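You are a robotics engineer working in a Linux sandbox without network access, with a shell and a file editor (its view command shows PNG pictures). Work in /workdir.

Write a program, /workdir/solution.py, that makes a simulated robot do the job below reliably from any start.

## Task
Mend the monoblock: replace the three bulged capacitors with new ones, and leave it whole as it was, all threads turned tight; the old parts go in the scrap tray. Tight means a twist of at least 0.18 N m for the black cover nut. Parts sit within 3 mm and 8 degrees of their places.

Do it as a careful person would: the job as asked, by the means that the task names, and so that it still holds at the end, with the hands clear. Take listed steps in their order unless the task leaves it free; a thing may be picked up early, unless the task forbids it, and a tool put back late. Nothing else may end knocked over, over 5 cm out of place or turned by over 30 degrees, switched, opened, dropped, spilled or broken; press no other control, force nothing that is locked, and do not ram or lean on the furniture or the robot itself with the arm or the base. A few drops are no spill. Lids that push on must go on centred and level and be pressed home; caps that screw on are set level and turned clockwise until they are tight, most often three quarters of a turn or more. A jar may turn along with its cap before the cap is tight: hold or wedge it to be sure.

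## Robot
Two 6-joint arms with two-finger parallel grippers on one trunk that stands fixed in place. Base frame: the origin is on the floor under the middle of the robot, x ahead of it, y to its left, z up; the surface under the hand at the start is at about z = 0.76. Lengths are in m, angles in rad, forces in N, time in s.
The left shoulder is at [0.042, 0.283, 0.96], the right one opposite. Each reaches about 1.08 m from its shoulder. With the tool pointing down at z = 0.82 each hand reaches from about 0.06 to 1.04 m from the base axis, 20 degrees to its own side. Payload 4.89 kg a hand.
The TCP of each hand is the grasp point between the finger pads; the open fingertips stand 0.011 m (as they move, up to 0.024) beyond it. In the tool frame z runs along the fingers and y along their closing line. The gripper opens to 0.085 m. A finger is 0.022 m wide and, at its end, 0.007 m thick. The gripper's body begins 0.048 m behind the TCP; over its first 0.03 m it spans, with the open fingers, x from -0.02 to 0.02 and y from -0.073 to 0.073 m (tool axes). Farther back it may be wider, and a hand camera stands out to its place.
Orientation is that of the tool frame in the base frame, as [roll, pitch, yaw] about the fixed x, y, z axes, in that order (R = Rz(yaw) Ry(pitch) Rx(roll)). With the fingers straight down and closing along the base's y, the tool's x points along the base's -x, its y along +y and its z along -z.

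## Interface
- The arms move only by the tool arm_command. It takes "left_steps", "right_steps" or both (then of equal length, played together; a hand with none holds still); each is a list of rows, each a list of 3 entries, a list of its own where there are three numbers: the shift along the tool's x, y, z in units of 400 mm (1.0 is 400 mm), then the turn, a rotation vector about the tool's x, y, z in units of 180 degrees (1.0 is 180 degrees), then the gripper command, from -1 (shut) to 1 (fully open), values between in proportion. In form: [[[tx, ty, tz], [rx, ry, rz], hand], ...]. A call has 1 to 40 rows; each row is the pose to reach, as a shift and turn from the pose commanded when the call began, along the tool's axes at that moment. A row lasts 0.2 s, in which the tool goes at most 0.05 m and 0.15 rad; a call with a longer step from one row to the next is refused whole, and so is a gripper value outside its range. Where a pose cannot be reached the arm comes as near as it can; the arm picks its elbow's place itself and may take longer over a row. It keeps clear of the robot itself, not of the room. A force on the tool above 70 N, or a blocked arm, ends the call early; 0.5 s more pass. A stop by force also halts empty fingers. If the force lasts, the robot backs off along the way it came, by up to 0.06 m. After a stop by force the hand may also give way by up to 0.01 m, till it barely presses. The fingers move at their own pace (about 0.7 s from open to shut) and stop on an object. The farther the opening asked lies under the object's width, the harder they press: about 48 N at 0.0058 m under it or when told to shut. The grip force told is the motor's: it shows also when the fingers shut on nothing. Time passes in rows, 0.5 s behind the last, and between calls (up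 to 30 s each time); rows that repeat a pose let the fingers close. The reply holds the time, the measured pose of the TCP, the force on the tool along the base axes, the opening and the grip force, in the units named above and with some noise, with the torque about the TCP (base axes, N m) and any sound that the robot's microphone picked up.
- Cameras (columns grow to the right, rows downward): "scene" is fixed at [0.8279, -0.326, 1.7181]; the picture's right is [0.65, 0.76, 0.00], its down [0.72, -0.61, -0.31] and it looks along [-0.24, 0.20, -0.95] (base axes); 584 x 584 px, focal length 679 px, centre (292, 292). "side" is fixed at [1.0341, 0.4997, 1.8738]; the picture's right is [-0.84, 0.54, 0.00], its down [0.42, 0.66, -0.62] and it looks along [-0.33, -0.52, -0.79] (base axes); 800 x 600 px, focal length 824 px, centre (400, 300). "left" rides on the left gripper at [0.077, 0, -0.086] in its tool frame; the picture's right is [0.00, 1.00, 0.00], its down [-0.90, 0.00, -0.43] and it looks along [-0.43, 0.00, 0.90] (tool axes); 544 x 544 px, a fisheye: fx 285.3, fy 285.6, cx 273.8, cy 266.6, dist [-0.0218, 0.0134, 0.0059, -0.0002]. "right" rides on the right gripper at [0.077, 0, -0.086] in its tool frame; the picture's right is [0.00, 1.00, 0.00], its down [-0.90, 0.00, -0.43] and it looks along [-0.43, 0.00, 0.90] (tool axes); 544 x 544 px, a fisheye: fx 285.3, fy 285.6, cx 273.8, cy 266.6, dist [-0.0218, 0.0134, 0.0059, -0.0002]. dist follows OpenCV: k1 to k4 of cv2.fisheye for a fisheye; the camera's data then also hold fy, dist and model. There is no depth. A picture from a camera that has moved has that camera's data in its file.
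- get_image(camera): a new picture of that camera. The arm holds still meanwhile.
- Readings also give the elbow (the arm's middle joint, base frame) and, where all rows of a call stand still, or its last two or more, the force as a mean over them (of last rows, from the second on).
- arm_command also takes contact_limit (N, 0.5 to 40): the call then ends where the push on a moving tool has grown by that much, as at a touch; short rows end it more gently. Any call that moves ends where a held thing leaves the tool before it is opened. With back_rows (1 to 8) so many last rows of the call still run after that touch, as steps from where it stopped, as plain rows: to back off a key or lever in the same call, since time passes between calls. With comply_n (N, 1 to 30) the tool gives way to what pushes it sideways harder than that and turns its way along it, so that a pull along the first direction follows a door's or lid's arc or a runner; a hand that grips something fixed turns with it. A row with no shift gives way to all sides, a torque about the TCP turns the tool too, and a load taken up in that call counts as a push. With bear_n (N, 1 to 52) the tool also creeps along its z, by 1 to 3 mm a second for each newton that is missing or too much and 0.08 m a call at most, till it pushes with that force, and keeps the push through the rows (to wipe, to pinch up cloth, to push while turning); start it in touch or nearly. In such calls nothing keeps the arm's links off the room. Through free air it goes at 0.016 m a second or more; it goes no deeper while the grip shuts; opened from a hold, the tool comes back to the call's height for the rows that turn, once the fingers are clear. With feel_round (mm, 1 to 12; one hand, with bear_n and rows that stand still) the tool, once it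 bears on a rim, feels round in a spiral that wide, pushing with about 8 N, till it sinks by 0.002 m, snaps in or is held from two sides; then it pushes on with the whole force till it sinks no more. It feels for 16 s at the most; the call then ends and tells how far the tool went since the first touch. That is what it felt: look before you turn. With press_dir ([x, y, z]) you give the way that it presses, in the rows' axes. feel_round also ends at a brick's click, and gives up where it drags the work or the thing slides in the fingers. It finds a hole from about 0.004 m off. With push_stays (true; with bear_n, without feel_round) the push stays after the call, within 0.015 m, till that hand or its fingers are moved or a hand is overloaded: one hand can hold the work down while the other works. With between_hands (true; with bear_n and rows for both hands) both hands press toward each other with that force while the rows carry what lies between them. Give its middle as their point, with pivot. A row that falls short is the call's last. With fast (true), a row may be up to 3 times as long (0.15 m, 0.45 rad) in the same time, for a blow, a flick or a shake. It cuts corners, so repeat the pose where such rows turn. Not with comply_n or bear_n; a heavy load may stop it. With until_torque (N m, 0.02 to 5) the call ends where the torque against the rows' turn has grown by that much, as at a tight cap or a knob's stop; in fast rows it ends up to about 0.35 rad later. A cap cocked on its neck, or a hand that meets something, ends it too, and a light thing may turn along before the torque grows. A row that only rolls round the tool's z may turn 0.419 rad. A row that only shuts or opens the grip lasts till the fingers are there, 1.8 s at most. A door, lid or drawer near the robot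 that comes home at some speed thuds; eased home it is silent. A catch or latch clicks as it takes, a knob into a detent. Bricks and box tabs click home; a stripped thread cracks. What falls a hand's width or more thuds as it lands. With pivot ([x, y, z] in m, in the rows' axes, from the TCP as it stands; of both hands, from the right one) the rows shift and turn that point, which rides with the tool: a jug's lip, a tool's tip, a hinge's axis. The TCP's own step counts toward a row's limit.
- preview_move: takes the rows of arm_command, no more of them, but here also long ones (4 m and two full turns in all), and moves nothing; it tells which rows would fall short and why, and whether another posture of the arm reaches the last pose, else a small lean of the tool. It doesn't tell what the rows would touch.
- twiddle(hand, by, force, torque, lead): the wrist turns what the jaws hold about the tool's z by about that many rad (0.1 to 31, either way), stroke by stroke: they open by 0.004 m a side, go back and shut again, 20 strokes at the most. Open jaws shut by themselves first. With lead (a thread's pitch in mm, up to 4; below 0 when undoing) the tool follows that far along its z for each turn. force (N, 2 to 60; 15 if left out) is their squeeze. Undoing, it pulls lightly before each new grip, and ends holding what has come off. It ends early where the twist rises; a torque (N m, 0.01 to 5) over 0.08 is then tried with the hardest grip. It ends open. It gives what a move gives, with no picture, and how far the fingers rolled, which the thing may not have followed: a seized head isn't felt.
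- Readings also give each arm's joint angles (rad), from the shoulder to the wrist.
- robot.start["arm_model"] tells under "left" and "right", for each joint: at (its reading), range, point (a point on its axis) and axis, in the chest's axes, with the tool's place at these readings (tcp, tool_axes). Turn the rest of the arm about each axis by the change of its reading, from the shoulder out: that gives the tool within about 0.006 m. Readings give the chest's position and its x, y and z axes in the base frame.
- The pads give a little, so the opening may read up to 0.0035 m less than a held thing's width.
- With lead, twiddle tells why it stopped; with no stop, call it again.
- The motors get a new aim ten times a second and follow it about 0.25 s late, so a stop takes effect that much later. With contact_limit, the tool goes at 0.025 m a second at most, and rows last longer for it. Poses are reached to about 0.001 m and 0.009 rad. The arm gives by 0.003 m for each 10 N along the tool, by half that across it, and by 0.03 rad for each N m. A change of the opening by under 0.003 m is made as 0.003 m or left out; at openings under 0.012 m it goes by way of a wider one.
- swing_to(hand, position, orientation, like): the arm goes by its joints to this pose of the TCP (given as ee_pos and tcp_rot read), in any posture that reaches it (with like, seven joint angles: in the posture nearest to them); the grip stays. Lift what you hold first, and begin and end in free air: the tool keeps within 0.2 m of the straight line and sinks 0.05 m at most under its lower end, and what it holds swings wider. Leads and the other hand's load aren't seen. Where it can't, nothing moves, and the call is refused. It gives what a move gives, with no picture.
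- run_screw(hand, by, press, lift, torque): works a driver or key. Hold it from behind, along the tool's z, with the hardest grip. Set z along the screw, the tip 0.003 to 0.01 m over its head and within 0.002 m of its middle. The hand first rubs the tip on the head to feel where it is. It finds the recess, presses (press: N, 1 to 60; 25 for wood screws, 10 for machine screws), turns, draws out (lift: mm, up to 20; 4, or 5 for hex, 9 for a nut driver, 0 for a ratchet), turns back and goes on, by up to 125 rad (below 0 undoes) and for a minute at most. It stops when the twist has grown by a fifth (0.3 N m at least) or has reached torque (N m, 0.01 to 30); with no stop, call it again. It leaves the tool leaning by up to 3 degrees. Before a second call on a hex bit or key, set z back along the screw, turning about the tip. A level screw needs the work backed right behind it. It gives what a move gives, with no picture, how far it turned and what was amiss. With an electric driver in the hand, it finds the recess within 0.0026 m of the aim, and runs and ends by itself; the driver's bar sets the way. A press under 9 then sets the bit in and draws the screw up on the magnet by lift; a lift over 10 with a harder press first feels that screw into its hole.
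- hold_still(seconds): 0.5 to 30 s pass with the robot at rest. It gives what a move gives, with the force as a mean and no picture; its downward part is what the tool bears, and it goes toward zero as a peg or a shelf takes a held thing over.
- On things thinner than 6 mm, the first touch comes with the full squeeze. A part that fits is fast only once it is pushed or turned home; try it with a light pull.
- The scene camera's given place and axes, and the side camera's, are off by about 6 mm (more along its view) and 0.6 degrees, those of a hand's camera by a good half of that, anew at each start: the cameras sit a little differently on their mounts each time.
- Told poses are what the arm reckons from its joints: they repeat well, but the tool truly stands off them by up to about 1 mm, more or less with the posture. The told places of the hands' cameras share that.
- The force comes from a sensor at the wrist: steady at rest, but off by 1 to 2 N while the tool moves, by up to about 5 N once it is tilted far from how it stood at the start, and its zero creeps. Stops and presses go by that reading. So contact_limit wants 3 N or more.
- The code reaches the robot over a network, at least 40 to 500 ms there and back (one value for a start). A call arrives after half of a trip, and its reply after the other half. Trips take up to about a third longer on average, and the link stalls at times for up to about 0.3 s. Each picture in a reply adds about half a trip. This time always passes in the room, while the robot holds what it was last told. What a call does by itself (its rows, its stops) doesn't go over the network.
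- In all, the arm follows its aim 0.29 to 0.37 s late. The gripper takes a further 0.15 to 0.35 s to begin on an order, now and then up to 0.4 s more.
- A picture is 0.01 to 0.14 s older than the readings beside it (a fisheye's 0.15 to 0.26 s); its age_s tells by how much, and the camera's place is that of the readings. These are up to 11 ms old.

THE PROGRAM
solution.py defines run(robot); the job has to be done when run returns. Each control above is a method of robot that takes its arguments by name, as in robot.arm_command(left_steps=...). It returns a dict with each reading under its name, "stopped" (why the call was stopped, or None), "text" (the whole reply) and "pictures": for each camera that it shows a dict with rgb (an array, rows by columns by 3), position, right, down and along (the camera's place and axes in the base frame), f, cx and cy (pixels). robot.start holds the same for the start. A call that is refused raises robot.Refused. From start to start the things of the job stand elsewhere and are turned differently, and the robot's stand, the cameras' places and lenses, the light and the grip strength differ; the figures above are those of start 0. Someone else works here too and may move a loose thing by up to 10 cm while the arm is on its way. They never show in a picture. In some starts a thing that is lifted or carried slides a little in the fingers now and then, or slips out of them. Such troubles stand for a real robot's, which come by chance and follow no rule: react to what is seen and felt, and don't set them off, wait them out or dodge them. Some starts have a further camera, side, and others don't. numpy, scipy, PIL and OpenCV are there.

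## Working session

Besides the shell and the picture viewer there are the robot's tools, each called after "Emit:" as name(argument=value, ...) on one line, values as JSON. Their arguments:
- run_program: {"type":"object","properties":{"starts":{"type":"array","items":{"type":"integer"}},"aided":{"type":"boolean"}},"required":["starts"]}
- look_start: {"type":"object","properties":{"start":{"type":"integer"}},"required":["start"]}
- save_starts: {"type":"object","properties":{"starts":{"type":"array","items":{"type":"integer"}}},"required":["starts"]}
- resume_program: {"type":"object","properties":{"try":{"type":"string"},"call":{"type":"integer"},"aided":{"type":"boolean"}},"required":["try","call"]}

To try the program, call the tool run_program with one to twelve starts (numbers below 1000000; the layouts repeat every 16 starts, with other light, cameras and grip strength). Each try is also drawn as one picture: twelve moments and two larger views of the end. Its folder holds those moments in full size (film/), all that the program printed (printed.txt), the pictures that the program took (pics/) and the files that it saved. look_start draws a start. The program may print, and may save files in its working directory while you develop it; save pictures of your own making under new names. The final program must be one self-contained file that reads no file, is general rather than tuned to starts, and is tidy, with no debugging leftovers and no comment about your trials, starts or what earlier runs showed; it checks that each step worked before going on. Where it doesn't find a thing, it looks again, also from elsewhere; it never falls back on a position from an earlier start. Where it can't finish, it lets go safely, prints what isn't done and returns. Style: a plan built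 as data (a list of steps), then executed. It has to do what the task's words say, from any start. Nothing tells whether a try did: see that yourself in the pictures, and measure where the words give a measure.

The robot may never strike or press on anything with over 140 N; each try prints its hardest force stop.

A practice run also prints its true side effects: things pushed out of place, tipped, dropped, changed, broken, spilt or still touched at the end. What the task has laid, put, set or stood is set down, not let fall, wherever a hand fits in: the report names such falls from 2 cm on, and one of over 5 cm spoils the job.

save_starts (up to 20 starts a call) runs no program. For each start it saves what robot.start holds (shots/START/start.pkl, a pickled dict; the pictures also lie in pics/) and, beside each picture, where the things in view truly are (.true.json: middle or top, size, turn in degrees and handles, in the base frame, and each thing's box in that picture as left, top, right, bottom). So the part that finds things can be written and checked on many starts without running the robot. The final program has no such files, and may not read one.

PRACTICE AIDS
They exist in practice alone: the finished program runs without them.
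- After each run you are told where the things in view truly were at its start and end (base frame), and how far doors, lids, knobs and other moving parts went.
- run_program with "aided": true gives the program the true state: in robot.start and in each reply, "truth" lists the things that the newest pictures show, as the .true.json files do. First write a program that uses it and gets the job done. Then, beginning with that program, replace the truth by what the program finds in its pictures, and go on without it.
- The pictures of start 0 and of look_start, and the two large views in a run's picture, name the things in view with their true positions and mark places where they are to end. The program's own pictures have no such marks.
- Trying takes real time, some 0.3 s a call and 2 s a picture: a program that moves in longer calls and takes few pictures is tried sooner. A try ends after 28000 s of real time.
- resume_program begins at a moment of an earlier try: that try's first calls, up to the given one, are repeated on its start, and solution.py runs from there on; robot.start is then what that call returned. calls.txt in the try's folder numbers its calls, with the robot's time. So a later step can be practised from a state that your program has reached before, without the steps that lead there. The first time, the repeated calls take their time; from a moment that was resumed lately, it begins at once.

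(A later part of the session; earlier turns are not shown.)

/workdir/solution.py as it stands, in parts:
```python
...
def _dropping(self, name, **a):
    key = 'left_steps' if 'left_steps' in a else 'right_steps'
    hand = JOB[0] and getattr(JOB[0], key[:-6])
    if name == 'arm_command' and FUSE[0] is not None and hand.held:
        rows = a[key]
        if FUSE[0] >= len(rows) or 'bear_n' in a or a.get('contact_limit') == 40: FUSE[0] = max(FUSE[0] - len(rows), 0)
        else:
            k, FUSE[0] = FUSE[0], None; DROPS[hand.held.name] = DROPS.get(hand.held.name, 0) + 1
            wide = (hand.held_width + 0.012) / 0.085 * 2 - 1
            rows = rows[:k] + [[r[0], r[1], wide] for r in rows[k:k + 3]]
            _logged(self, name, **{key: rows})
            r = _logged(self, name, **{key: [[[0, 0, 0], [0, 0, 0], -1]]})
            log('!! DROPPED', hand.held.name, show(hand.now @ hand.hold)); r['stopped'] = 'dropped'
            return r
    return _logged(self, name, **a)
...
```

Emit:
run_program(starts=[64,32,37,45,54,105,79,85], aided=true)

```text
start 64: the program ran to its end; ended at 1569 s after 844 calls; force stops 0; side effects: none; picture: runs/038_start64/film.png
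truly, at the start (base frame, m): finned cover middle [0.738, -0.01, 0.835], turned -90.0 degrees; new capacitor middle [0.645, -0.253, 0.784], turned 47.0 degrees; new capacitor middle [0.845, -0.19, 0.778], turned -49.0 degrees; new capacitor middle [0.646, -0.162, 0.784], turned 46.0 degrees; black cover nut middle [0.738, 0.073, 0.855], turned -90.0 degrees; black cover nut middle [0.738, -0.093, 0.855], turned -90.0 degrees; scrap tray top [0.723, -0.342, 0.776], turned -90.0 degrees; scrap tray middle [0.723, -0.342, 0.784], turned -90.0 degrees; monoblock chassis middle [0.738, -0.007, 0.813], turned -90.0 degrees; teal job board middle [0.708, -0.03, 0.772], turned -90.0 degrees; sponge middle [0.9, -0.32, 0.776]
truly, at the end (base frame, m): finned cover middle [0.738, -0.009, 0.835], turned -90.0 degrees; new capacitor middle [0.76, 0.032, 0.805], turned -90.0 degrees; new capacitor middle [0.76, -0.051, 0.805], turned -90.0 degrees; new capacitor middle [0.76, -0.009, 0.806], turned -90.0 degrees; black cover nut middle [0.738, 0.073, 0.855], turned 121.0 degrees; black cover nut middle [0.738, -0.093, 0.855], turned 39.0 degrees; bulged capacitor middle [0.675, -0.316, 0.789], turned -180.0 degrees; bulged capacitor middle [0.777, -0.321, 0.788], turned 158.0 degrees; bulged capacitor middle [0.747, -0.364, 0.789], turned 6.0 degrees; scrap tray top [0.723, -0.342, 0.776], turned -90.0 degrees; scrap tray middle [0.723, -0.342, 0.784], turned -90.0 degrees
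fit a new capacitor: a new capacitor does not sit home
LEFT 0 t 1568.5

start 32: the program ran to its end; ended at 1453 s after 798 calls; force stops 0; side effects: none; picture: runs/038_start32/film.png
truly, at the start (base frame, m): finned cover middle [0.738, -0.01, 0.835], turned -90.0 degrees; new capacitor middle [0.645, -0.253, 0.784], turned 47.0 degrees; new capacitor middle [0.845, -0.189, 0.778], turned -49.0 degrees; new capacitor middle [0.646, -0.161, 0.784], turned 46.0 degrees; black cover nut middle [0.738, 0.073, 0.855], turned -90.0 degrees; black cover nut middle [0.738, -0.093, 0.855], turned -90.0 degrees; scrap tray top [0.723, -0.342, 0.776], turned -90.0 degrees; scrap tray middle [0.723, -0.342, 0.784], turned -90.0 degrees; monoblock chassis middle [0.738, -0.006, 0.813], turned -90.0 degrees; teal job board middle [0.708, -0.03, 0.772], turned -90.0 degrees; sponge middle [0.9, -0.32, 0.776]
truly, at the end (base frame, m): finned cover middle [0.738, -0.011, 0.835], turned -90.0 degrees; new capacitor middle [0.76, 0.031, 0.806], turned -90.0 degrees; new capacitor middle [0.76, -0.053, 0.805], turned -90.0 degrees; new capacitor middle [0.76, -0.011, 0.805], turned -90.0 degrees; black cover nut middle [0.738, 0.072, 0.855], turned -6.0 degrees; black cover nut middle [0.738, -0.094, 0.855], turned 71.0 degrees; bulged capacitor middle [0.767, -0.317, 0.789], turned -179.0 degrees; bulged capacitor middle [0.687, -0.317, 0.789], turned 180.0 degrees; bulged capacitor middle [0.73, -0.324, 0.789], turned -179.0 degrees; scrap tray top [0.723, -0.342, 0.776], turned -90.0 degrees; scrap tray middle [0.723, -0.342, 0.784], turned -90.0 degrees
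LEFT 0 t 1452.8

start 37: the program ran to its end; ended at 1604 s after 832 calls; force stops 0; side effects: none; picture: runs/038_start37/film.png
truly, at the start (base frame, m): finned cover middle [0.788, -0.06, 0.835], turned -90.0 degrees; new capacitor middle [0.765, -0.2, 0.784], turned 46.0 degrees; new capacitor middle [0.7, -0.312, 0.784], turned 103.0 degrees; new capacitor middle [0.844, -0.225, 0.784], turned 112.0 degrees; black cover nut middle [0.788, 0.023, 0.855], turned -90.0 degrees; black cover nut middle [0.788, -0.143, 0.855], turned -90.0 degrees; scrap tray top [0.773, -0.392, 0.776], turned -90.0 degrees; scrap tray middle [0.773, -0.392, 0.784], turned -90.0 degrees; sponge middle [0.95, -0.37, 0.776]; block battery middle [0.92, -0.202, 0.768], turned -80.0 degrees; teal job board middle [0.758, -0.08, 0.772], turned -90.0 degrees; monoblock chassis middle [0.788, -0.057, 0.813], turned -90.0 degrees; block battery middle [0.979, -0.222, 0.768], turned -110.0 degrees; yellow wiping cloth middle [0.99, -0.559, 0.761], its own corners [[0.899, -0.501, 0.761], [0.9, -0.505, 0.763], [1.06, -0.483, 0.762], [1.059, -0.481, 0.761]], 52% lying open; insulating tape middle [0.94, -0.1, 0.769], turned -90.0 degrees
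truly, at the end (base frame, m): finned cover middle [0.79, -0.06, 0.835], turned -90.0 degrees; new capacitor middle [0.812, -0.102, 0.805], turned -90.0 degrees; new capacitor middle [0.812, -0.018, 0.806], turned -90.0 degrees; new capacitor middle [0.812, -0.06, 0.805], turned -90.0 degrees; black cover nut middle [0.79, 0.023, 0.855], turned -7.0 degrees; black cover nut middle [0.79, -0.143, 0.855], turned 34.0 degrees; bulged capacitor middle [0.725, -0.393, 0.794], turned 180.0 degrees; bulged capacitor middle [0.811, -0.367, 0.789], turned -177.0 degrees; bulged capacitor middle [0.772, -0.404, 0.794], turned -180.0 degrees; scrap tray top [0.773, -0.392, 0.776], turned -90.0 degrees; scrap tray middle [0.773, -0.392, 0.784], turned -90.0 degrees
LEFT 0 t 1603.8

start 45: the program ran to its end; ended at 1641 s after 770 calls; force stops 0; side effects: none; picture: runs/038_start45/film.png
truly, at the start (base frame, m): finned cover middle [0.788, -0.01, 0.835], turned -90.0 degrees; new capacitor middle [0.886, 0.026, 0.772], turned 1.0 degrees; new capacitor middle [0.689, -0.155, 0.784], turned 68.0 degrees; new capacitor middle [0.808, -0.246, 0.796], turned -94.0 degrees; black cover nut middle [0.788, 0.073, 0.855], turned -90.0 degrees; black cover nut middle [0.788, -0.093, 0.855], turned -90.0 degrees; scrap tray top [0.773, -0.342, 0.776], turned -90.0 degrees; scrap tray middle [0.773, -0.342, 0.784], turned -90.0 degrees; sponge middle [0.95, -0.32, 0.776]; monoblock chassis middle [0.788, -0.007, 0.813], turned -90.0 degrees; teal job board middle [0.758, -0.03, 0.772], turned -90.0 degrees
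truly, at the end (base frame, m): finned cover middle [0.79, -0.01, 0.835], turned -90.0 degrees; new capacitor middle [0.811, -0.052, 0.805], turned -90.0 degrees; new capacitor middle [0.811, -0.011, 0.805], turned -90.0 degrees; new capacitor middle [0.811, 0.032, 0.806], turned -90.0 degrees; black cover nut middle [0.789, 0.073, 0.855], turned -76.0 degrees; black cover nut middle [0.789, -0.093, 0.855], turned 175.0 degrees; bulged capacitor middle [0.818, -0.368, 0.789], turned -180.0 degrees; bulged capacitor middle [0.724, -0.363, 0.789], turned 154.0 degrees; bulged capacitor middle [0.771, -0.316, 0.789], turned -180.0 degrees; scrap tray top [0.773, -0.342, 0.776], turned -90.0 degrees; scrap tray middle [0.773, -0.342, 0.784], turned -90.0 degrees
LEFT 0 t 1641.3

start 54: the program ran to its end; ended at 1723 s after 942 calls; force stops 0; side effects: none; picture: runs/038_start54/film.png
truly, at the start (base frame, m): finned cover middle [0.738, -0.01, 0.835], turned -90.0 degrees; new capacitor middle [0.633, -0.151, 0.784], turned -80.0 degrees; new capacitor middle [0.636, -0.23, 0.784], turned 5.0 degrees; new capacitor middle [0.629, 0.007, 0.784], turned 45.0 degrees; black cover nut middle [0.738, 0.073, 0.855], turned -90.0 degrees; black cover nut middle [0.738, -0.093, 0.855], turned -90.0 degrees; scrap tray top [0.746, -0.342, 0.776], turned -64.0 degrees; monoblock chassis middle [0.738, -0.007, 0.813], turned -90.0 degrees; teal job board middle [0.708, -0.03, 0.772], turned -90.0 degrees; cross screwdriver middle [0.94, 0.19, 0.775], turned -6.0 degrees; scrap tray middle [0.746, -0.342, 0.784], turned -64.0 degrees; flat screwdriver middle [0.95, 0.135, 0.775], turned 5.0 degrees; steel parts dish middle [0.92, 0.37, 0.781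], turned -90.0 degrees; pliers middle [0.94, 0.042, 0.768], turned -10.0 degrees
truly, at the end (base frame, m): finned cover middle [0.74, -0.008, 0.835], turned -90.0 degrees; new capacitor middle [0.761, -0.008, 0.805], turned -90.0 degrees; new capacitor middle [0.761, 0.034, 0.806], turned -90.0 degrees; new capacitor middle [0.761, -0.051, 0.806], turned -90.0 degrees; black cover nut middle [0.74, 0.075, 0.855], turned -111.0 degrees; black cover nut middle [0.738, -0.091, 0.855], turned 66.0 degrees; bulged capacitor middle [0.714, -0.385, 0.789], turned -155.0 degrees; bulged capacitor middle [0.768, -0.303, 0.789], turned -153.0 degrees; bulged capacitor middle [0.723, -0.324, 0.789], turned -154.0 degrees; scrap tray top [0.747, -0.341, 0.776], turned -64.0 degrees; scrap tray middle [0.747, -0.341, 0.784], turned -64.0 degrees
fit a new capacitor: a new capacitor does not go into its socket
screw a cover nut tight: a cover nut binds above the cover
LEFT 0 t 1722.6

start 105: the program ran to its end; ended at 1323 s after 774 calls; force stops 0; side effects: none; picture: runs/038_start105/film.png
truly, at the start (base frame, m): finned cover middle [0.688, -0.06, 0.835], turned -90.0 degrees; new capacitor middle [0.767, -0.327, 0.785], turned 175.0 degrees; new capacitor middle [0.793, -0.14, 0.772], turned 122.0 degrees; new capacitor middle [0.678, -0.29, 0.784], turned -17.0 degrees; black cover nut middle [0.688, 0.023, 0.855], turned -90.0 degrees; black cover nut middle [0.688, -0.143, 0.855], turned -90.0 degrees; scrap tray top [0.647, -0.373, 0.776], turned -91.0 degrees; scrap tray middle [0.647, -0.373, 0.784], turned -91.0 degrees; monoblock chassis middle [0.688, -0.057, 0.813], turned -90.0 degrees; teal job board middle [0.658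, -0.08, 0.772], turned -90.0 degrees; sponge middle [0.85, -0.37, 0.776]; cross screwdriver middle [0.89, 0.14, 0.775], turned -6.0 degrees; flat screwdriver middle [0.9, 0.085, 0.775], turned 5.0 degrees; insulating tape middle [0.84, -0.1, 0.769], turned -90.0 degrees; pliers middle [0.89, -0.008, 0.768], turned -10.0 degrees
truly, at the end (base frame, m): finned cover middle [0.689, -0.06, 0.835], turned -91.0 degrees; new capacitor middle [0.711, -0.018, 0.806], turned -90.0 degrees; new capacitor middle [0.711, -0.102, 0.806], turned -90.0 degrees; new capacitor middle [0.711, -0.06, 0.805], turned -90.0 degrees; black cover nut middle [0.689, 0.023, 0.855], turned 97.0 degrees; black cover nut middle [0.689, -0.143, 0.855], turned 16.0 degrees; bulged capacitor middle [0.695, -0.373, 0.794], turned 174.0 degrees; bulged capacitor middle [0.607, -0.347, 0.789], turned -179.0 degrees; bulged capacitor middle [0.647, -0.395, 0.792], turned 178.0 degrees; scrap tray top [0.648, -0.373, 0.776], turned -91.0 degrees; scrap tray middle [0.648, -0.373, 0.784], turned -91.0 degrees
LEFT 0 t 1322.5

start 79: the program ran to its end; ended at 1819 s after 1090 calls; force stops 0; side effects: none; picture: runs/038_start79/film.png
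truly, at the start (base frame, m): finned cover middle [0.738, -0.01, 0.835], turned -90.0 degrees; new capacitor middle [0.779, 0.152, 0.785], turned -40.0 degrees; new capacitor middle [0.621, -0.05, 0.785], turned 23.0 degrees; new capacitor middle [0.601, -0.219, 0.784], turned 81.0 degrees; black cover nut middle [0.738, 0.073, 0.855], turned -90.0 degrees; black cover nut middle [0.738, -0.093, 0.855], turned -90.0 degrees; scrap tray top [0.724, -0.327, 0.776], turned 91.0 degrees; scrap tray middle [0.724, -0.327, 0.784], turned 91.0 degrees; monoblock chassis middle [0.738, -0.007, 0.813], turned -90.0 degrees; teal job board middle [0.708, -0.03, 0.772], turned -90.0 degrees; cross screwdriver middle [0.94, 0.19, 0.775], turned -6.0 degrees; flat screwdriver middle [0.95, 0.135, 0.775], turned 5.0 degrees; steel parts dish middle [0.92, 0.37, 0.781], turned -90.0 degrees; sponge middle [0.9, -0.32, 0.776]; pliers middle [0.94, 0.042, 0.768], turned -10.0 degrees; block battery middle [0.87, -0.152, 0.768], turned -80.0 degrees
truly, at the end (base frame, m): finned cover middle [0.738, -0.011, 0.835], turned -91.0 degrees; new capacitor middle [0.76, -0.053, 0.805], turned -91.0 degrees; new capacitor middle [0.76, -0.011, 0.805], turned -91.0 degrees; new capacitor middle [0.761, 0.031, 0.805], turned -91.0 degrees; black cover nut middle [0.739, 0.072, 0.855], turned -163.0 degrees; black cover nut middle [0.737, -0.094, 0.855], turned 130.0 degrees; bulged capacitor middle [0.769, -0.348, 0.789], turned -180.0 degrees; bulged capacitor middle [0.703, -0.315, 0.789], turned -123.0 degrees; bulged capacitor middle [0.72, -0.353, 0.789], turned -180.0 degrees; scrap tray top [0.724, -0.327, 0.776], turned 90.0 degrees; scrap tray middle [0.724, -0.327, 0.784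], turned 90.0 degrees
screw a cover nut tight: the cover nut slipped out of the fingers
screw a cover nut tight: a cover nut does not take its thread
screw a cover nut tight: a cover nut does not take its thread
LEFT 0 t 1819.2

start 85: the program ran to its end; ended at 1576 s after 856 calls; force stops 0; side effects: none; picture: runs/038_start85/film.png
truly, at the start (base frame, m): finned cover middle [0.788, -0.06, 0.835], turned -90.0 degrees; new capacitor middle [0.765, -0.2, 0.784], turned 46.0 degrees; new capacitor middle [0.7, -0.312, 0.784], turned 103.0 degrees; new capacitor middle [0.844, -0.225, 0.784], turned 112.0 degrees; black cover nut middle [0.788, 0.023, 0.855], turned -90.0 degrees; black cover nut middle [0.788, -0.143, 0.855], turned -90.0 degrees; scrap tray top [0.773, -0.392, 0.776], turned -90.0 degrees; monoblock chassis middle [0.788, -0.057, 0.813], turned -90.0 degrees; scrap tray middle [0.773, -0.392, 0.784], turned -90.0 degrees; teal job board middle [0.758, -0.08, 0.772], turned -90.0 degrees; cross screwdriver middle [0.99, 0.14, 0.775], turned -6.0 degrees; flat screwdriver middle [1.0, 0.085, 0.775], turned 5.0 degrees; steel parts dish middle [0.97, 0.32, 0.781], turned -90.0 degrees; pliers middle [0.99, -0.008, 0.768], turned -10.0 degrees
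truly, at the end (base frame, m): finned cover middle [0.788, -0.059, 0.835], turned -90.0 degrees; new capacitor middle [0.811, -0.101, 0.806], turned -90.0 degrees; new capacitor middle [0.81, -0.018, 0.805], turned -90.0 degrees; new capacitor middle [0.811, -0.059, 0.806], turned -90.0 degrees; black cover nut middle [0.788, 0.023, 0.855], turned 105.0 degrees; black cover nut middle [0.789, -0.143, 0.855], turned 83.0 degrees; bulged capacitor middle [0.725, -0.374, 0.789], turned -179.0 degrees; bulged capacitor middle [0.827, -0.37, 0.789], turned 160.0 degrees; bulged capacitor middle [0.771, -0.366, 0.789], turned 180.0 degrees; scrap tray top [0.773, -0.392, 0.776], turned -90.0 degrees; scrap tray middle [0.773, -0.392, 0.784], turned -90.0 degrees
LEFT 0 t 1575.9
```

```bash
cd /workdir; cp final_v1.py solution.py; rm -rf dev_bak9; cp -r dev dev_bak9; ctx(){ n=$(grep -n "$2" runs/$1/log.txt | head -1 | cut -d: -f1); sed -n "$((n-$3)),$((n+$4))p" runs/$1/log.txt | grep -v '\] pic' | sed -E "s/^ +//; s/'contact_limit'/cl/; s/stopped in row ([0-9]+) \([a-z]+ hand\): (.{0,25})[^]]*/STOP\1 \2/; s/the (right|left) tool went since the first touch//" | cut -c1-175; }; ctx 038_start64 'not sit home' 24 45
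```

```text
[551] 1022.7 R n2 0.7612 -0.0502 0.8371 y-2.357 F 0.2 -0.3 0.7 Tz 0.02 w 0.0244 27.7  
[552] 1023.9 R n2 0.7612 -0.0502 0.8371 y-2.357 F 0.3 0.0 0.6 Tz 0.01 w 0.0244 28.0  
[553] 1026.1 R n14 0.7614 -0.0513 0.8315 y-2.357 F 0.8 -0.6 1.8 Tz 0.01 w 0.0244 28.2 {cl: 3.0} ["STOP8 the force on the tool cha]
lower right <0.7593 -0.0518 0.8081 y90.2 z[-0.  0. -1.]> 0.0070 -> 0.0062 
[554] 1038.7 R n3 0.7634 -0.0479 0.8182 y-2.297 F 0.9 -0.1 2.3 Tz 0.06 w 0.0249 26.5 {'bear_n': 30, 'feel_round': 3} [': [0.0017, 0.0034, -0.0131]', 'STOP3 it sank and bears a
[555] 1041.1 R n8 0.7633 -0.0479 0.8181 y-2.299 F -9.4 -3.7 29.6 Tz 0.07 w 0.0249 26.5 {'bear_n': 30} 
[556] 1043.5 R n8 0.7634 -0.0479 0.8181 y-2.297 F -11.8 -4.6 39.4 Tz 0.16 w 0.0249 27.0 {'bear_n': 40} 
[557] 1045.9 R n8 0.7636 -0.0478 0.8180 y-2.298 F -16.3 -5.5 51.1 Tz 0.11 w 0.0249 26.9 {'bear_n': 50} 
[558] 1047.3 R n3 0.7638 -0.0476 0.8180 y-2.298 F -11.4 -5.3 43.2 Tz 0.05 w 0.0249 26.7  
[559] 1048.7 R n3 0.7639 -0.0474 0.8181 y-2.298 F -14.0 -4.7 43.4 Tz 0.27 w 0.0249 26.7  
[560] 1050.1 R n3 0.7639 -0.0474 0.8182 y-2.298 F -13.0 -1.6 41.2 Tz 0.35 w 0.0249 26.6  
[561] 1051.1 R n1 0.7639 -0.0474 0.8182 y-2.298 F -14.6 -2.7 47.8 Tz 0.17 w 0.0249 26.2  
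holds_fast -> True 
push_home right <0.7593 -0.0518 0.8081 y90.2 z[-0.  0. -1.]> 30 -> True 
[562] 1052.1 R n1 0.7639 -0.0473 0.8183 y-2.297 F -9.3 -10.5 46.9 Tz -0.06 w 0.0249 27.4  
[563] 1054.4 R n1 0.7641 -0.0473 0.8183 y-2.297 F 0.3 -0.1 0.6 Tz 0.0 w 0.0371 0.0  
[564] 1055.8 R n3 0.7645 -0.0467 0.8326 y-2.297 F 0.6 -0.4 0.1 Tz -0.02 w 0.0371 0.1  
[565] 1058.4 R n9 0.7602 -0.0515 0.8833 y-1.516 F 0.5 -0.3 0.6 Tz -0.01 w 0.0847 0.1  
[567] 1060.7 R n6 0.7602 -0.0516 0.8831 y0.486 F 0.4 -0.4 0.4 Tz 0.0 w 0.0847 0.0  
[569] 1062.9 R n6 0.7602 -0.0515 0.8830 y2.486 F 1.1 0.0 0.7 Tz 0.0 w 0.0847 0.1  
locate right chassis<0.7378 -0.0097 0.7714 y0.1 z[ 0. -0.  1.]> [ 0.022 -0.042  0.052] ->  
!! fit a new capacitor: a new capacitor does not sit home
[571] 1064.3 R n1 0.7603 -0.0516 0.8831 y2.484 F 0.6 -0.2 0.5 Tz 0.0 w 0.0847 0.0  
[572] 1065.3 R n1 0.7603 -0.0516 0.8831 y2.484 F 0.7 0.1 0.7 Tz 0.0 w 0.0847 0.1  
[573] 1067.3 R n6 0.7611 -0.0515 0.9130 y2.484 F 0.6 -0.1 0.5 Tz -0.01 w 0.0847 0.1 {cl: 15} 
[574] 1068.6 R n2 0.7607 -0.0513 0.8824 y2.484 F 0.6 0.0 1.1 Tz 0.0 w 0.0847 0.1  
[576] 1070.8 R n6 0.7607 -0.0513 0.8825 y0.486 F 0.8 -0.3 0.9 Tz 0.0 w 0.0847 0.0  
[578] 1073.0 R n6 0.7607 -0.0512 0.8824 y-1.519 F 0.6 -0.4 0.7 Tz 0.0 w 0.0847 0.2  
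locate right new capacitor<0.7645 -0.0461 0.8129 y90.4 z[-0.16 -0.22 -0.96]> ->  
read_stripe <0.7645 -0.0461 0.8129 y53.7 z[-0.16 -0.22 -0.96]> -> <0.7645 -0.0461 0.8129 y86.3 z[-0.16 -0.22 -0.96]> 
examine -> (new capacitor<0.7645 -0.0461 0.8129 y86.3 z[-0.16 -0.22 -0.96]> True) 
[580] 1075.9 R n2 0.7606 -0.0512 0.8838 y-1.517 F 0.7 -0.1 0.4 Tz 0.0 w 0.0847 0.0  
[582] 1078.2 R n6 0.7605 -0.0512 0.8836 y0.484 F 0.7 -0.4 0.8 Tz 0.0 w 0.0847 0.0  
[584] 1080.4 R n6 0.7605 -0.0511 0.8835 y2.482 F 0.6 -0.5 0.8 Tz 0.0 w 0.0847 0.1  
locate right chassis<0.7377 -0.0096 0.7713 y0.1 z[ 0. -0.  1.]> [ 0.022 -0.042  0.052] ->  
socket -0.0420 -> <0.0220 -0.0420 0.0370 y90.0 z[-0. -0. -1.]> 
choose new capacitor<0.7645 -0.0461 0.8129 y86.3 z[-0.16 -0.22 -0.96]> arr192 arr192 -> (right <-0.0014 -0.0004 -0.0166 y-165.0 z[0.06 0.02 1.  ]> 0.0380) cpu 0.1
[586] 1084.8 R n15 0.7733 -0.0367 0.8681 y1.231 F 0.8 -0.2 -0.4 Tz -0.01 w 0.0383 0.0  
sight new capacitor<0.7645 -0.0461 0.8129 y86.3 z[-0.16 -0.22 -0.96]> -> <0.7647 -0.0462 0.8129 y86.0 z[-0.17 -0.22 -0.96]> m0.61
[588] 1086.5 R n2 0.7709 -0.0397 0.8512 y1.231 F 0.9 -0.1 -0.1 Tz 0.0 w 0.0383 0.1 {cl: 5} 
[589] 1087.7 R n2 0.7696 -0.0400 0.8501 y1.231 F 1.5 0.0 0.0 Tz -0.02 w 0.0383 0.0  
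[590] 1089.0 R n2 0.7705 -0.0398 0.8507 y1.231 F 1.2 0.0 -0.3 Tz -0.02 w 0.0383 0.2  
[591] 1091.3 R n8 0.7673 -0.0439 0.8289 y1.231 F 1.2 0.3 0.0 Tz -0.01 w 0.0383 0.1 {cl: 4.0} 
[592] 1093.0 R n1 0.7665 -0.0440 0.8292 y1.231 F 0.5 0.6 -0.1 Tz -0.02 w 0.0252 28.2  
[593] 1094.8 R n5 0.7665 -0.0439 0.8480 y1.231 F 1.1 0.0 -1.1 Tz -0.03 w 0.0249 28.6 {cl: 15} 
[594] 1097.7 R n10 0.7594 -0.0533 0.8494 y1.310 F 0.6 0.3 0.8 Tz 0.01 w 0.0249 28.1  
hold new capacitor match 0.46 shift [-0.16 -0.06 -0.16] turn [-0.    0.97  0.  ]
sight chassis<0.7377 -0.0096 0.7713 y0.1 z[ 0. -0.  1.]> -> <0.7380 -0.0093 0.7713 y-0.0 z[ 0. -0.  1.]> m0.71
[596] 1099.0 R n1 0.7591 -0.0533 0.8493 y1.309 F 0.8 -0.3 0.8 Tz 0.02 w 0.0249 28.2  
[597] 1100.4 R n3 0.7596 -0.0533 0.8365 y1.309 F 0.4 0.1 0.7 Tz 0.01 w 0.0249 28.4 {cl: 5} 
[598] 1101.6 R n2 0.7592 -0.0542 0.8365 y1.309 F 0.4 -0.1 0.7 Tz 0.01 w 0.0249 28.1  
[599] 1102.8 R n2 0.7581 -0.0537 0.8362 y1.309 F 0.9 -0.3 0.8 Tz 0.02 w 0.0249 28.1  
[600] 1104.0 R n2 0.7595 -0.0533 0.8373 y1.309 F 0.9 -0.2 0.9 Tz 0.01 w 0.0249 28.3  
[601] 1105.9 R n14 0.7601 -0.0532 0.8324 y1.308 F 1.2 -0.6 1.1 Tz -0.04 w 0.0249 28.6 {cl: 3.0} ["STOP7 the force on the tool cha]
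lower right <0.7597 -0.0515 0.8083 y90.1 z[-0.  0. -1.]> 0.0070 -> 0.0078 
[602] 1119.2 R n3 0.7595 -0.0534 0.8189 y1.358 F 1.1 -0.1 2.3 Tz 0.02 w 0.0244 27.6 {'bear_n': 30, 'feel_round': 3} [': [-0.0004, -0.0002, -0.0133]', 'heard: snap', 'STOP3 it 
push_home right <0.7597 -0.0515 0.8083 y90.1 z[-0.  0. -1.]> 30 -> True 
[603] 1120.2 R n1 0.7595 -0.0534 0.8189 y1.356 F 0.5 0.2 1.2 Tz 0.01 w 0.0244 26.9  
[604] 1121.6 R n1 0.7597 -0.0536 0.8179 y1.356 F 0.2 0.0 0.9 Tz 0.0 w 0.0365 0.0  
```

```bash
cd /workdir; n=$(grep -n "not go into" runs/038_start54/log.txt | head -1 | cut -d: -f1); sed -n "$((n-85)),$((n+1))p" runs/038_start54/log.txt | grep -E 'hold|lower|bear_n|push_home|choose|sight new' | sed -E "s/^ +//; s/stopped in row ([0-9]+) \([a-z]+ hand\): (.{0,35})[^]]*/STOP\1 \2/; s/the (right|left) tool went since the first touch//" | cut -c1-200; echo; n=$(grep -n "binds" runs/038_start54/log.txt | head -1 | cut -d: -f1); m=$(head -$n runs/038_start54/log.txt | grep -n '^== step' | tail -1 | cut -d: -f1); sed -n "$m,$((n+40))p" runs/038_start54/log.txt | grep -E 'hold|lower|tighten|^!!|^==|sight|choose' | cut -c1-160
```

```text
choose new capacitor<0.6315 0.0055 0.7844 y-44.9 z[-0.71  0.71 -0.  ]> arr40 arr40 -> None cpu 0.1
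choose new capacitor<0.7579 -0.2004 0.7989 y86.4 z[ 0. -0. -1.]> arr192 arr192 -> (right <0.0020 0.0020 -0.0164 y-135.0 z[-0.08 -0.08  0.99]> 0.0380) cpu 0.2
sight new capacitor<0.7579 -0.2004 0.7989 y86.4 z[ 0. -0. -1.]> -> <0.7583 -0.2001 0.7989 y86.4 z[ 0. -0. -1.]> m0.57
hold new capacitor match 0.72 shift [-0.91 -0.07  0.49] turn [ 0.    0.47 -0.  ]
lower right <0.7599 -0.0092 0.8086 y90.1 z[-0.  0. -1.]> 0.0070 -> 0.0073 
[482] 855.0 R n3 0.7617 -0.0074 0.8316 y0.752 F 6.6 0.4 8.9 Tz -0.11 w 0.0244 33.8 {'bear_n': 30, 'feel_round': 3} [': [-0.0001, -0.0003, 0.0003]']
push_home right <0.7599 -0.0092 0.8086 y90.1 z[-0.  0. -1.]> 30 -> False 
hold new capacitor match 0.75 shift [-0.44 -0.05  0.5 ] turn [ 0.   -0.64  0.  ]
lower right <0.7599 -0.0092 0.8086 y90.1 z[-0.  0. -1.]> 0.0070 -> 0.0066 
[489] 880.5 R n3 0.7618 -0.0131 0.8305 y0.728 F -1.4 0.2 3.1 Tz 0.0 w 0.0248 33.6 {'bear_n': 30, 'feel_round': 3} [': [-0.0001, -0.0064, -0.0017]', 'STOP3 it sank and bears again, or is held]
push_home right <0.7599 -0.0092 0.8086 y90.1 z[-0.  0. -1.]> 30 -> False 
hold new capacitor match 0.77 shift [-0.37 -0.05  0.35] turn [ 0.   -1.22  0.  ]
lower right <0.7599 -0.0092 0.8086 y90.1 z[-0.  0. -1.]> 0.0070 -> 0.0060 
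[499] 908.2 R n3 0.7578 -0.0114 0.8303 y0.768 F 0.5 -3.8 7.9 Tz 0.01 w 0.0248 33.9 {'bear_n': 38, 'feel_round': 3} [': [-0.0045, -0.0044, -0.0015]']
push_home right <0.7599 -0.0092 0.8086 y90.1 z[-0.  0. -1.]> 38 -> False 
hold new capacitor match 0.22 shift [0. 0. 0.] turn [0. 0. 0.]
lower right <0.7599 -0.0092 0.8086 y90.1 z[-0.  0. -1.]> 0.0070 -> 0.0152 
hold new capacitor match 0.23 shift [0. 0. 0.] turn [0. 0. 0.]
lower right <0.7599 -0.0092 0.8086 y90.1 z[-0.  0. -1.]> 0.0070 -> 0.0153 

== step 15 screw a cover nut tight call 839 wall 1999
   choose cover nut<0.6976 0.1500 0.7719 y-89.9 z[-0. -0.  1.]> arr24 arr24 -> (right <0.0000 0.0000 0.0277 y-30.0 z[ 0.  0. -1.]> 0.0370) cpu 0.0
   sight cover nut<0.6976 0.1500 0.7719 y-89.9 z[-0. -0.  1.]> -> <0.6980 0.1503 0.7719 y-89.9 z[-0. -0.  1.]> m0.80
   hold cover nut match 0.56 shift [2.17 0.01 0.39] turn [-0.   -0.25  0.  ]
   sight cover<0.7391 -0.0072 0.8023 y-0.2 z[ 0. -0.  1.]> -> None m0.79
   hold cover nut match 0.52 shift [0.06 0.02 0.26] turn [0.   0.11 0.  ]
   sight cover<0.7392 -0.0072 0.8024 y-0.2 z[ 0. -0.  1.]> -> <0.7366 -0.0074 0.8024 y-0.3 z[ 0. -0.  1.]> m0.78
   lower right <0.7392 -0.0901 0.8554 y36.3 z[0. 0. 1.]> -> 0.0032 
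   holds_fast -> True 
   tighten right cover nut<0.7388 -0.0903 0.8525 y0.0 z[0. 0. 1.]> -0.0050 -> True 
!! screw a cover nut tight: a cover nut binds above the cover
   sight chassis<0.7391 -0.0061 0.7724 y-0.2 z[ 0. -0.  1.]> -> None m0.02
   sight cover<0.7391 -0.0061 0.8024 y-0.2 z[ 0. -0.  1.]> -> None m0.87
   sight hold-down bar<0.7611 -0.0062 0.8264 y-0.2 z[ 0. -0.  1.]> -> <0.7601 -0.0068 0.8264 y0.6 z[ 0. -0.  1.]> m0.20
   tighten right cover nut<0.7382 -0.0901 0.8468 y-0.2 z[ 0. -0.  1.]> -0.0050 -> True 
== step 16 take the hands clear call 941 wall 2392
!! LEFT 0 t 1722.6
```

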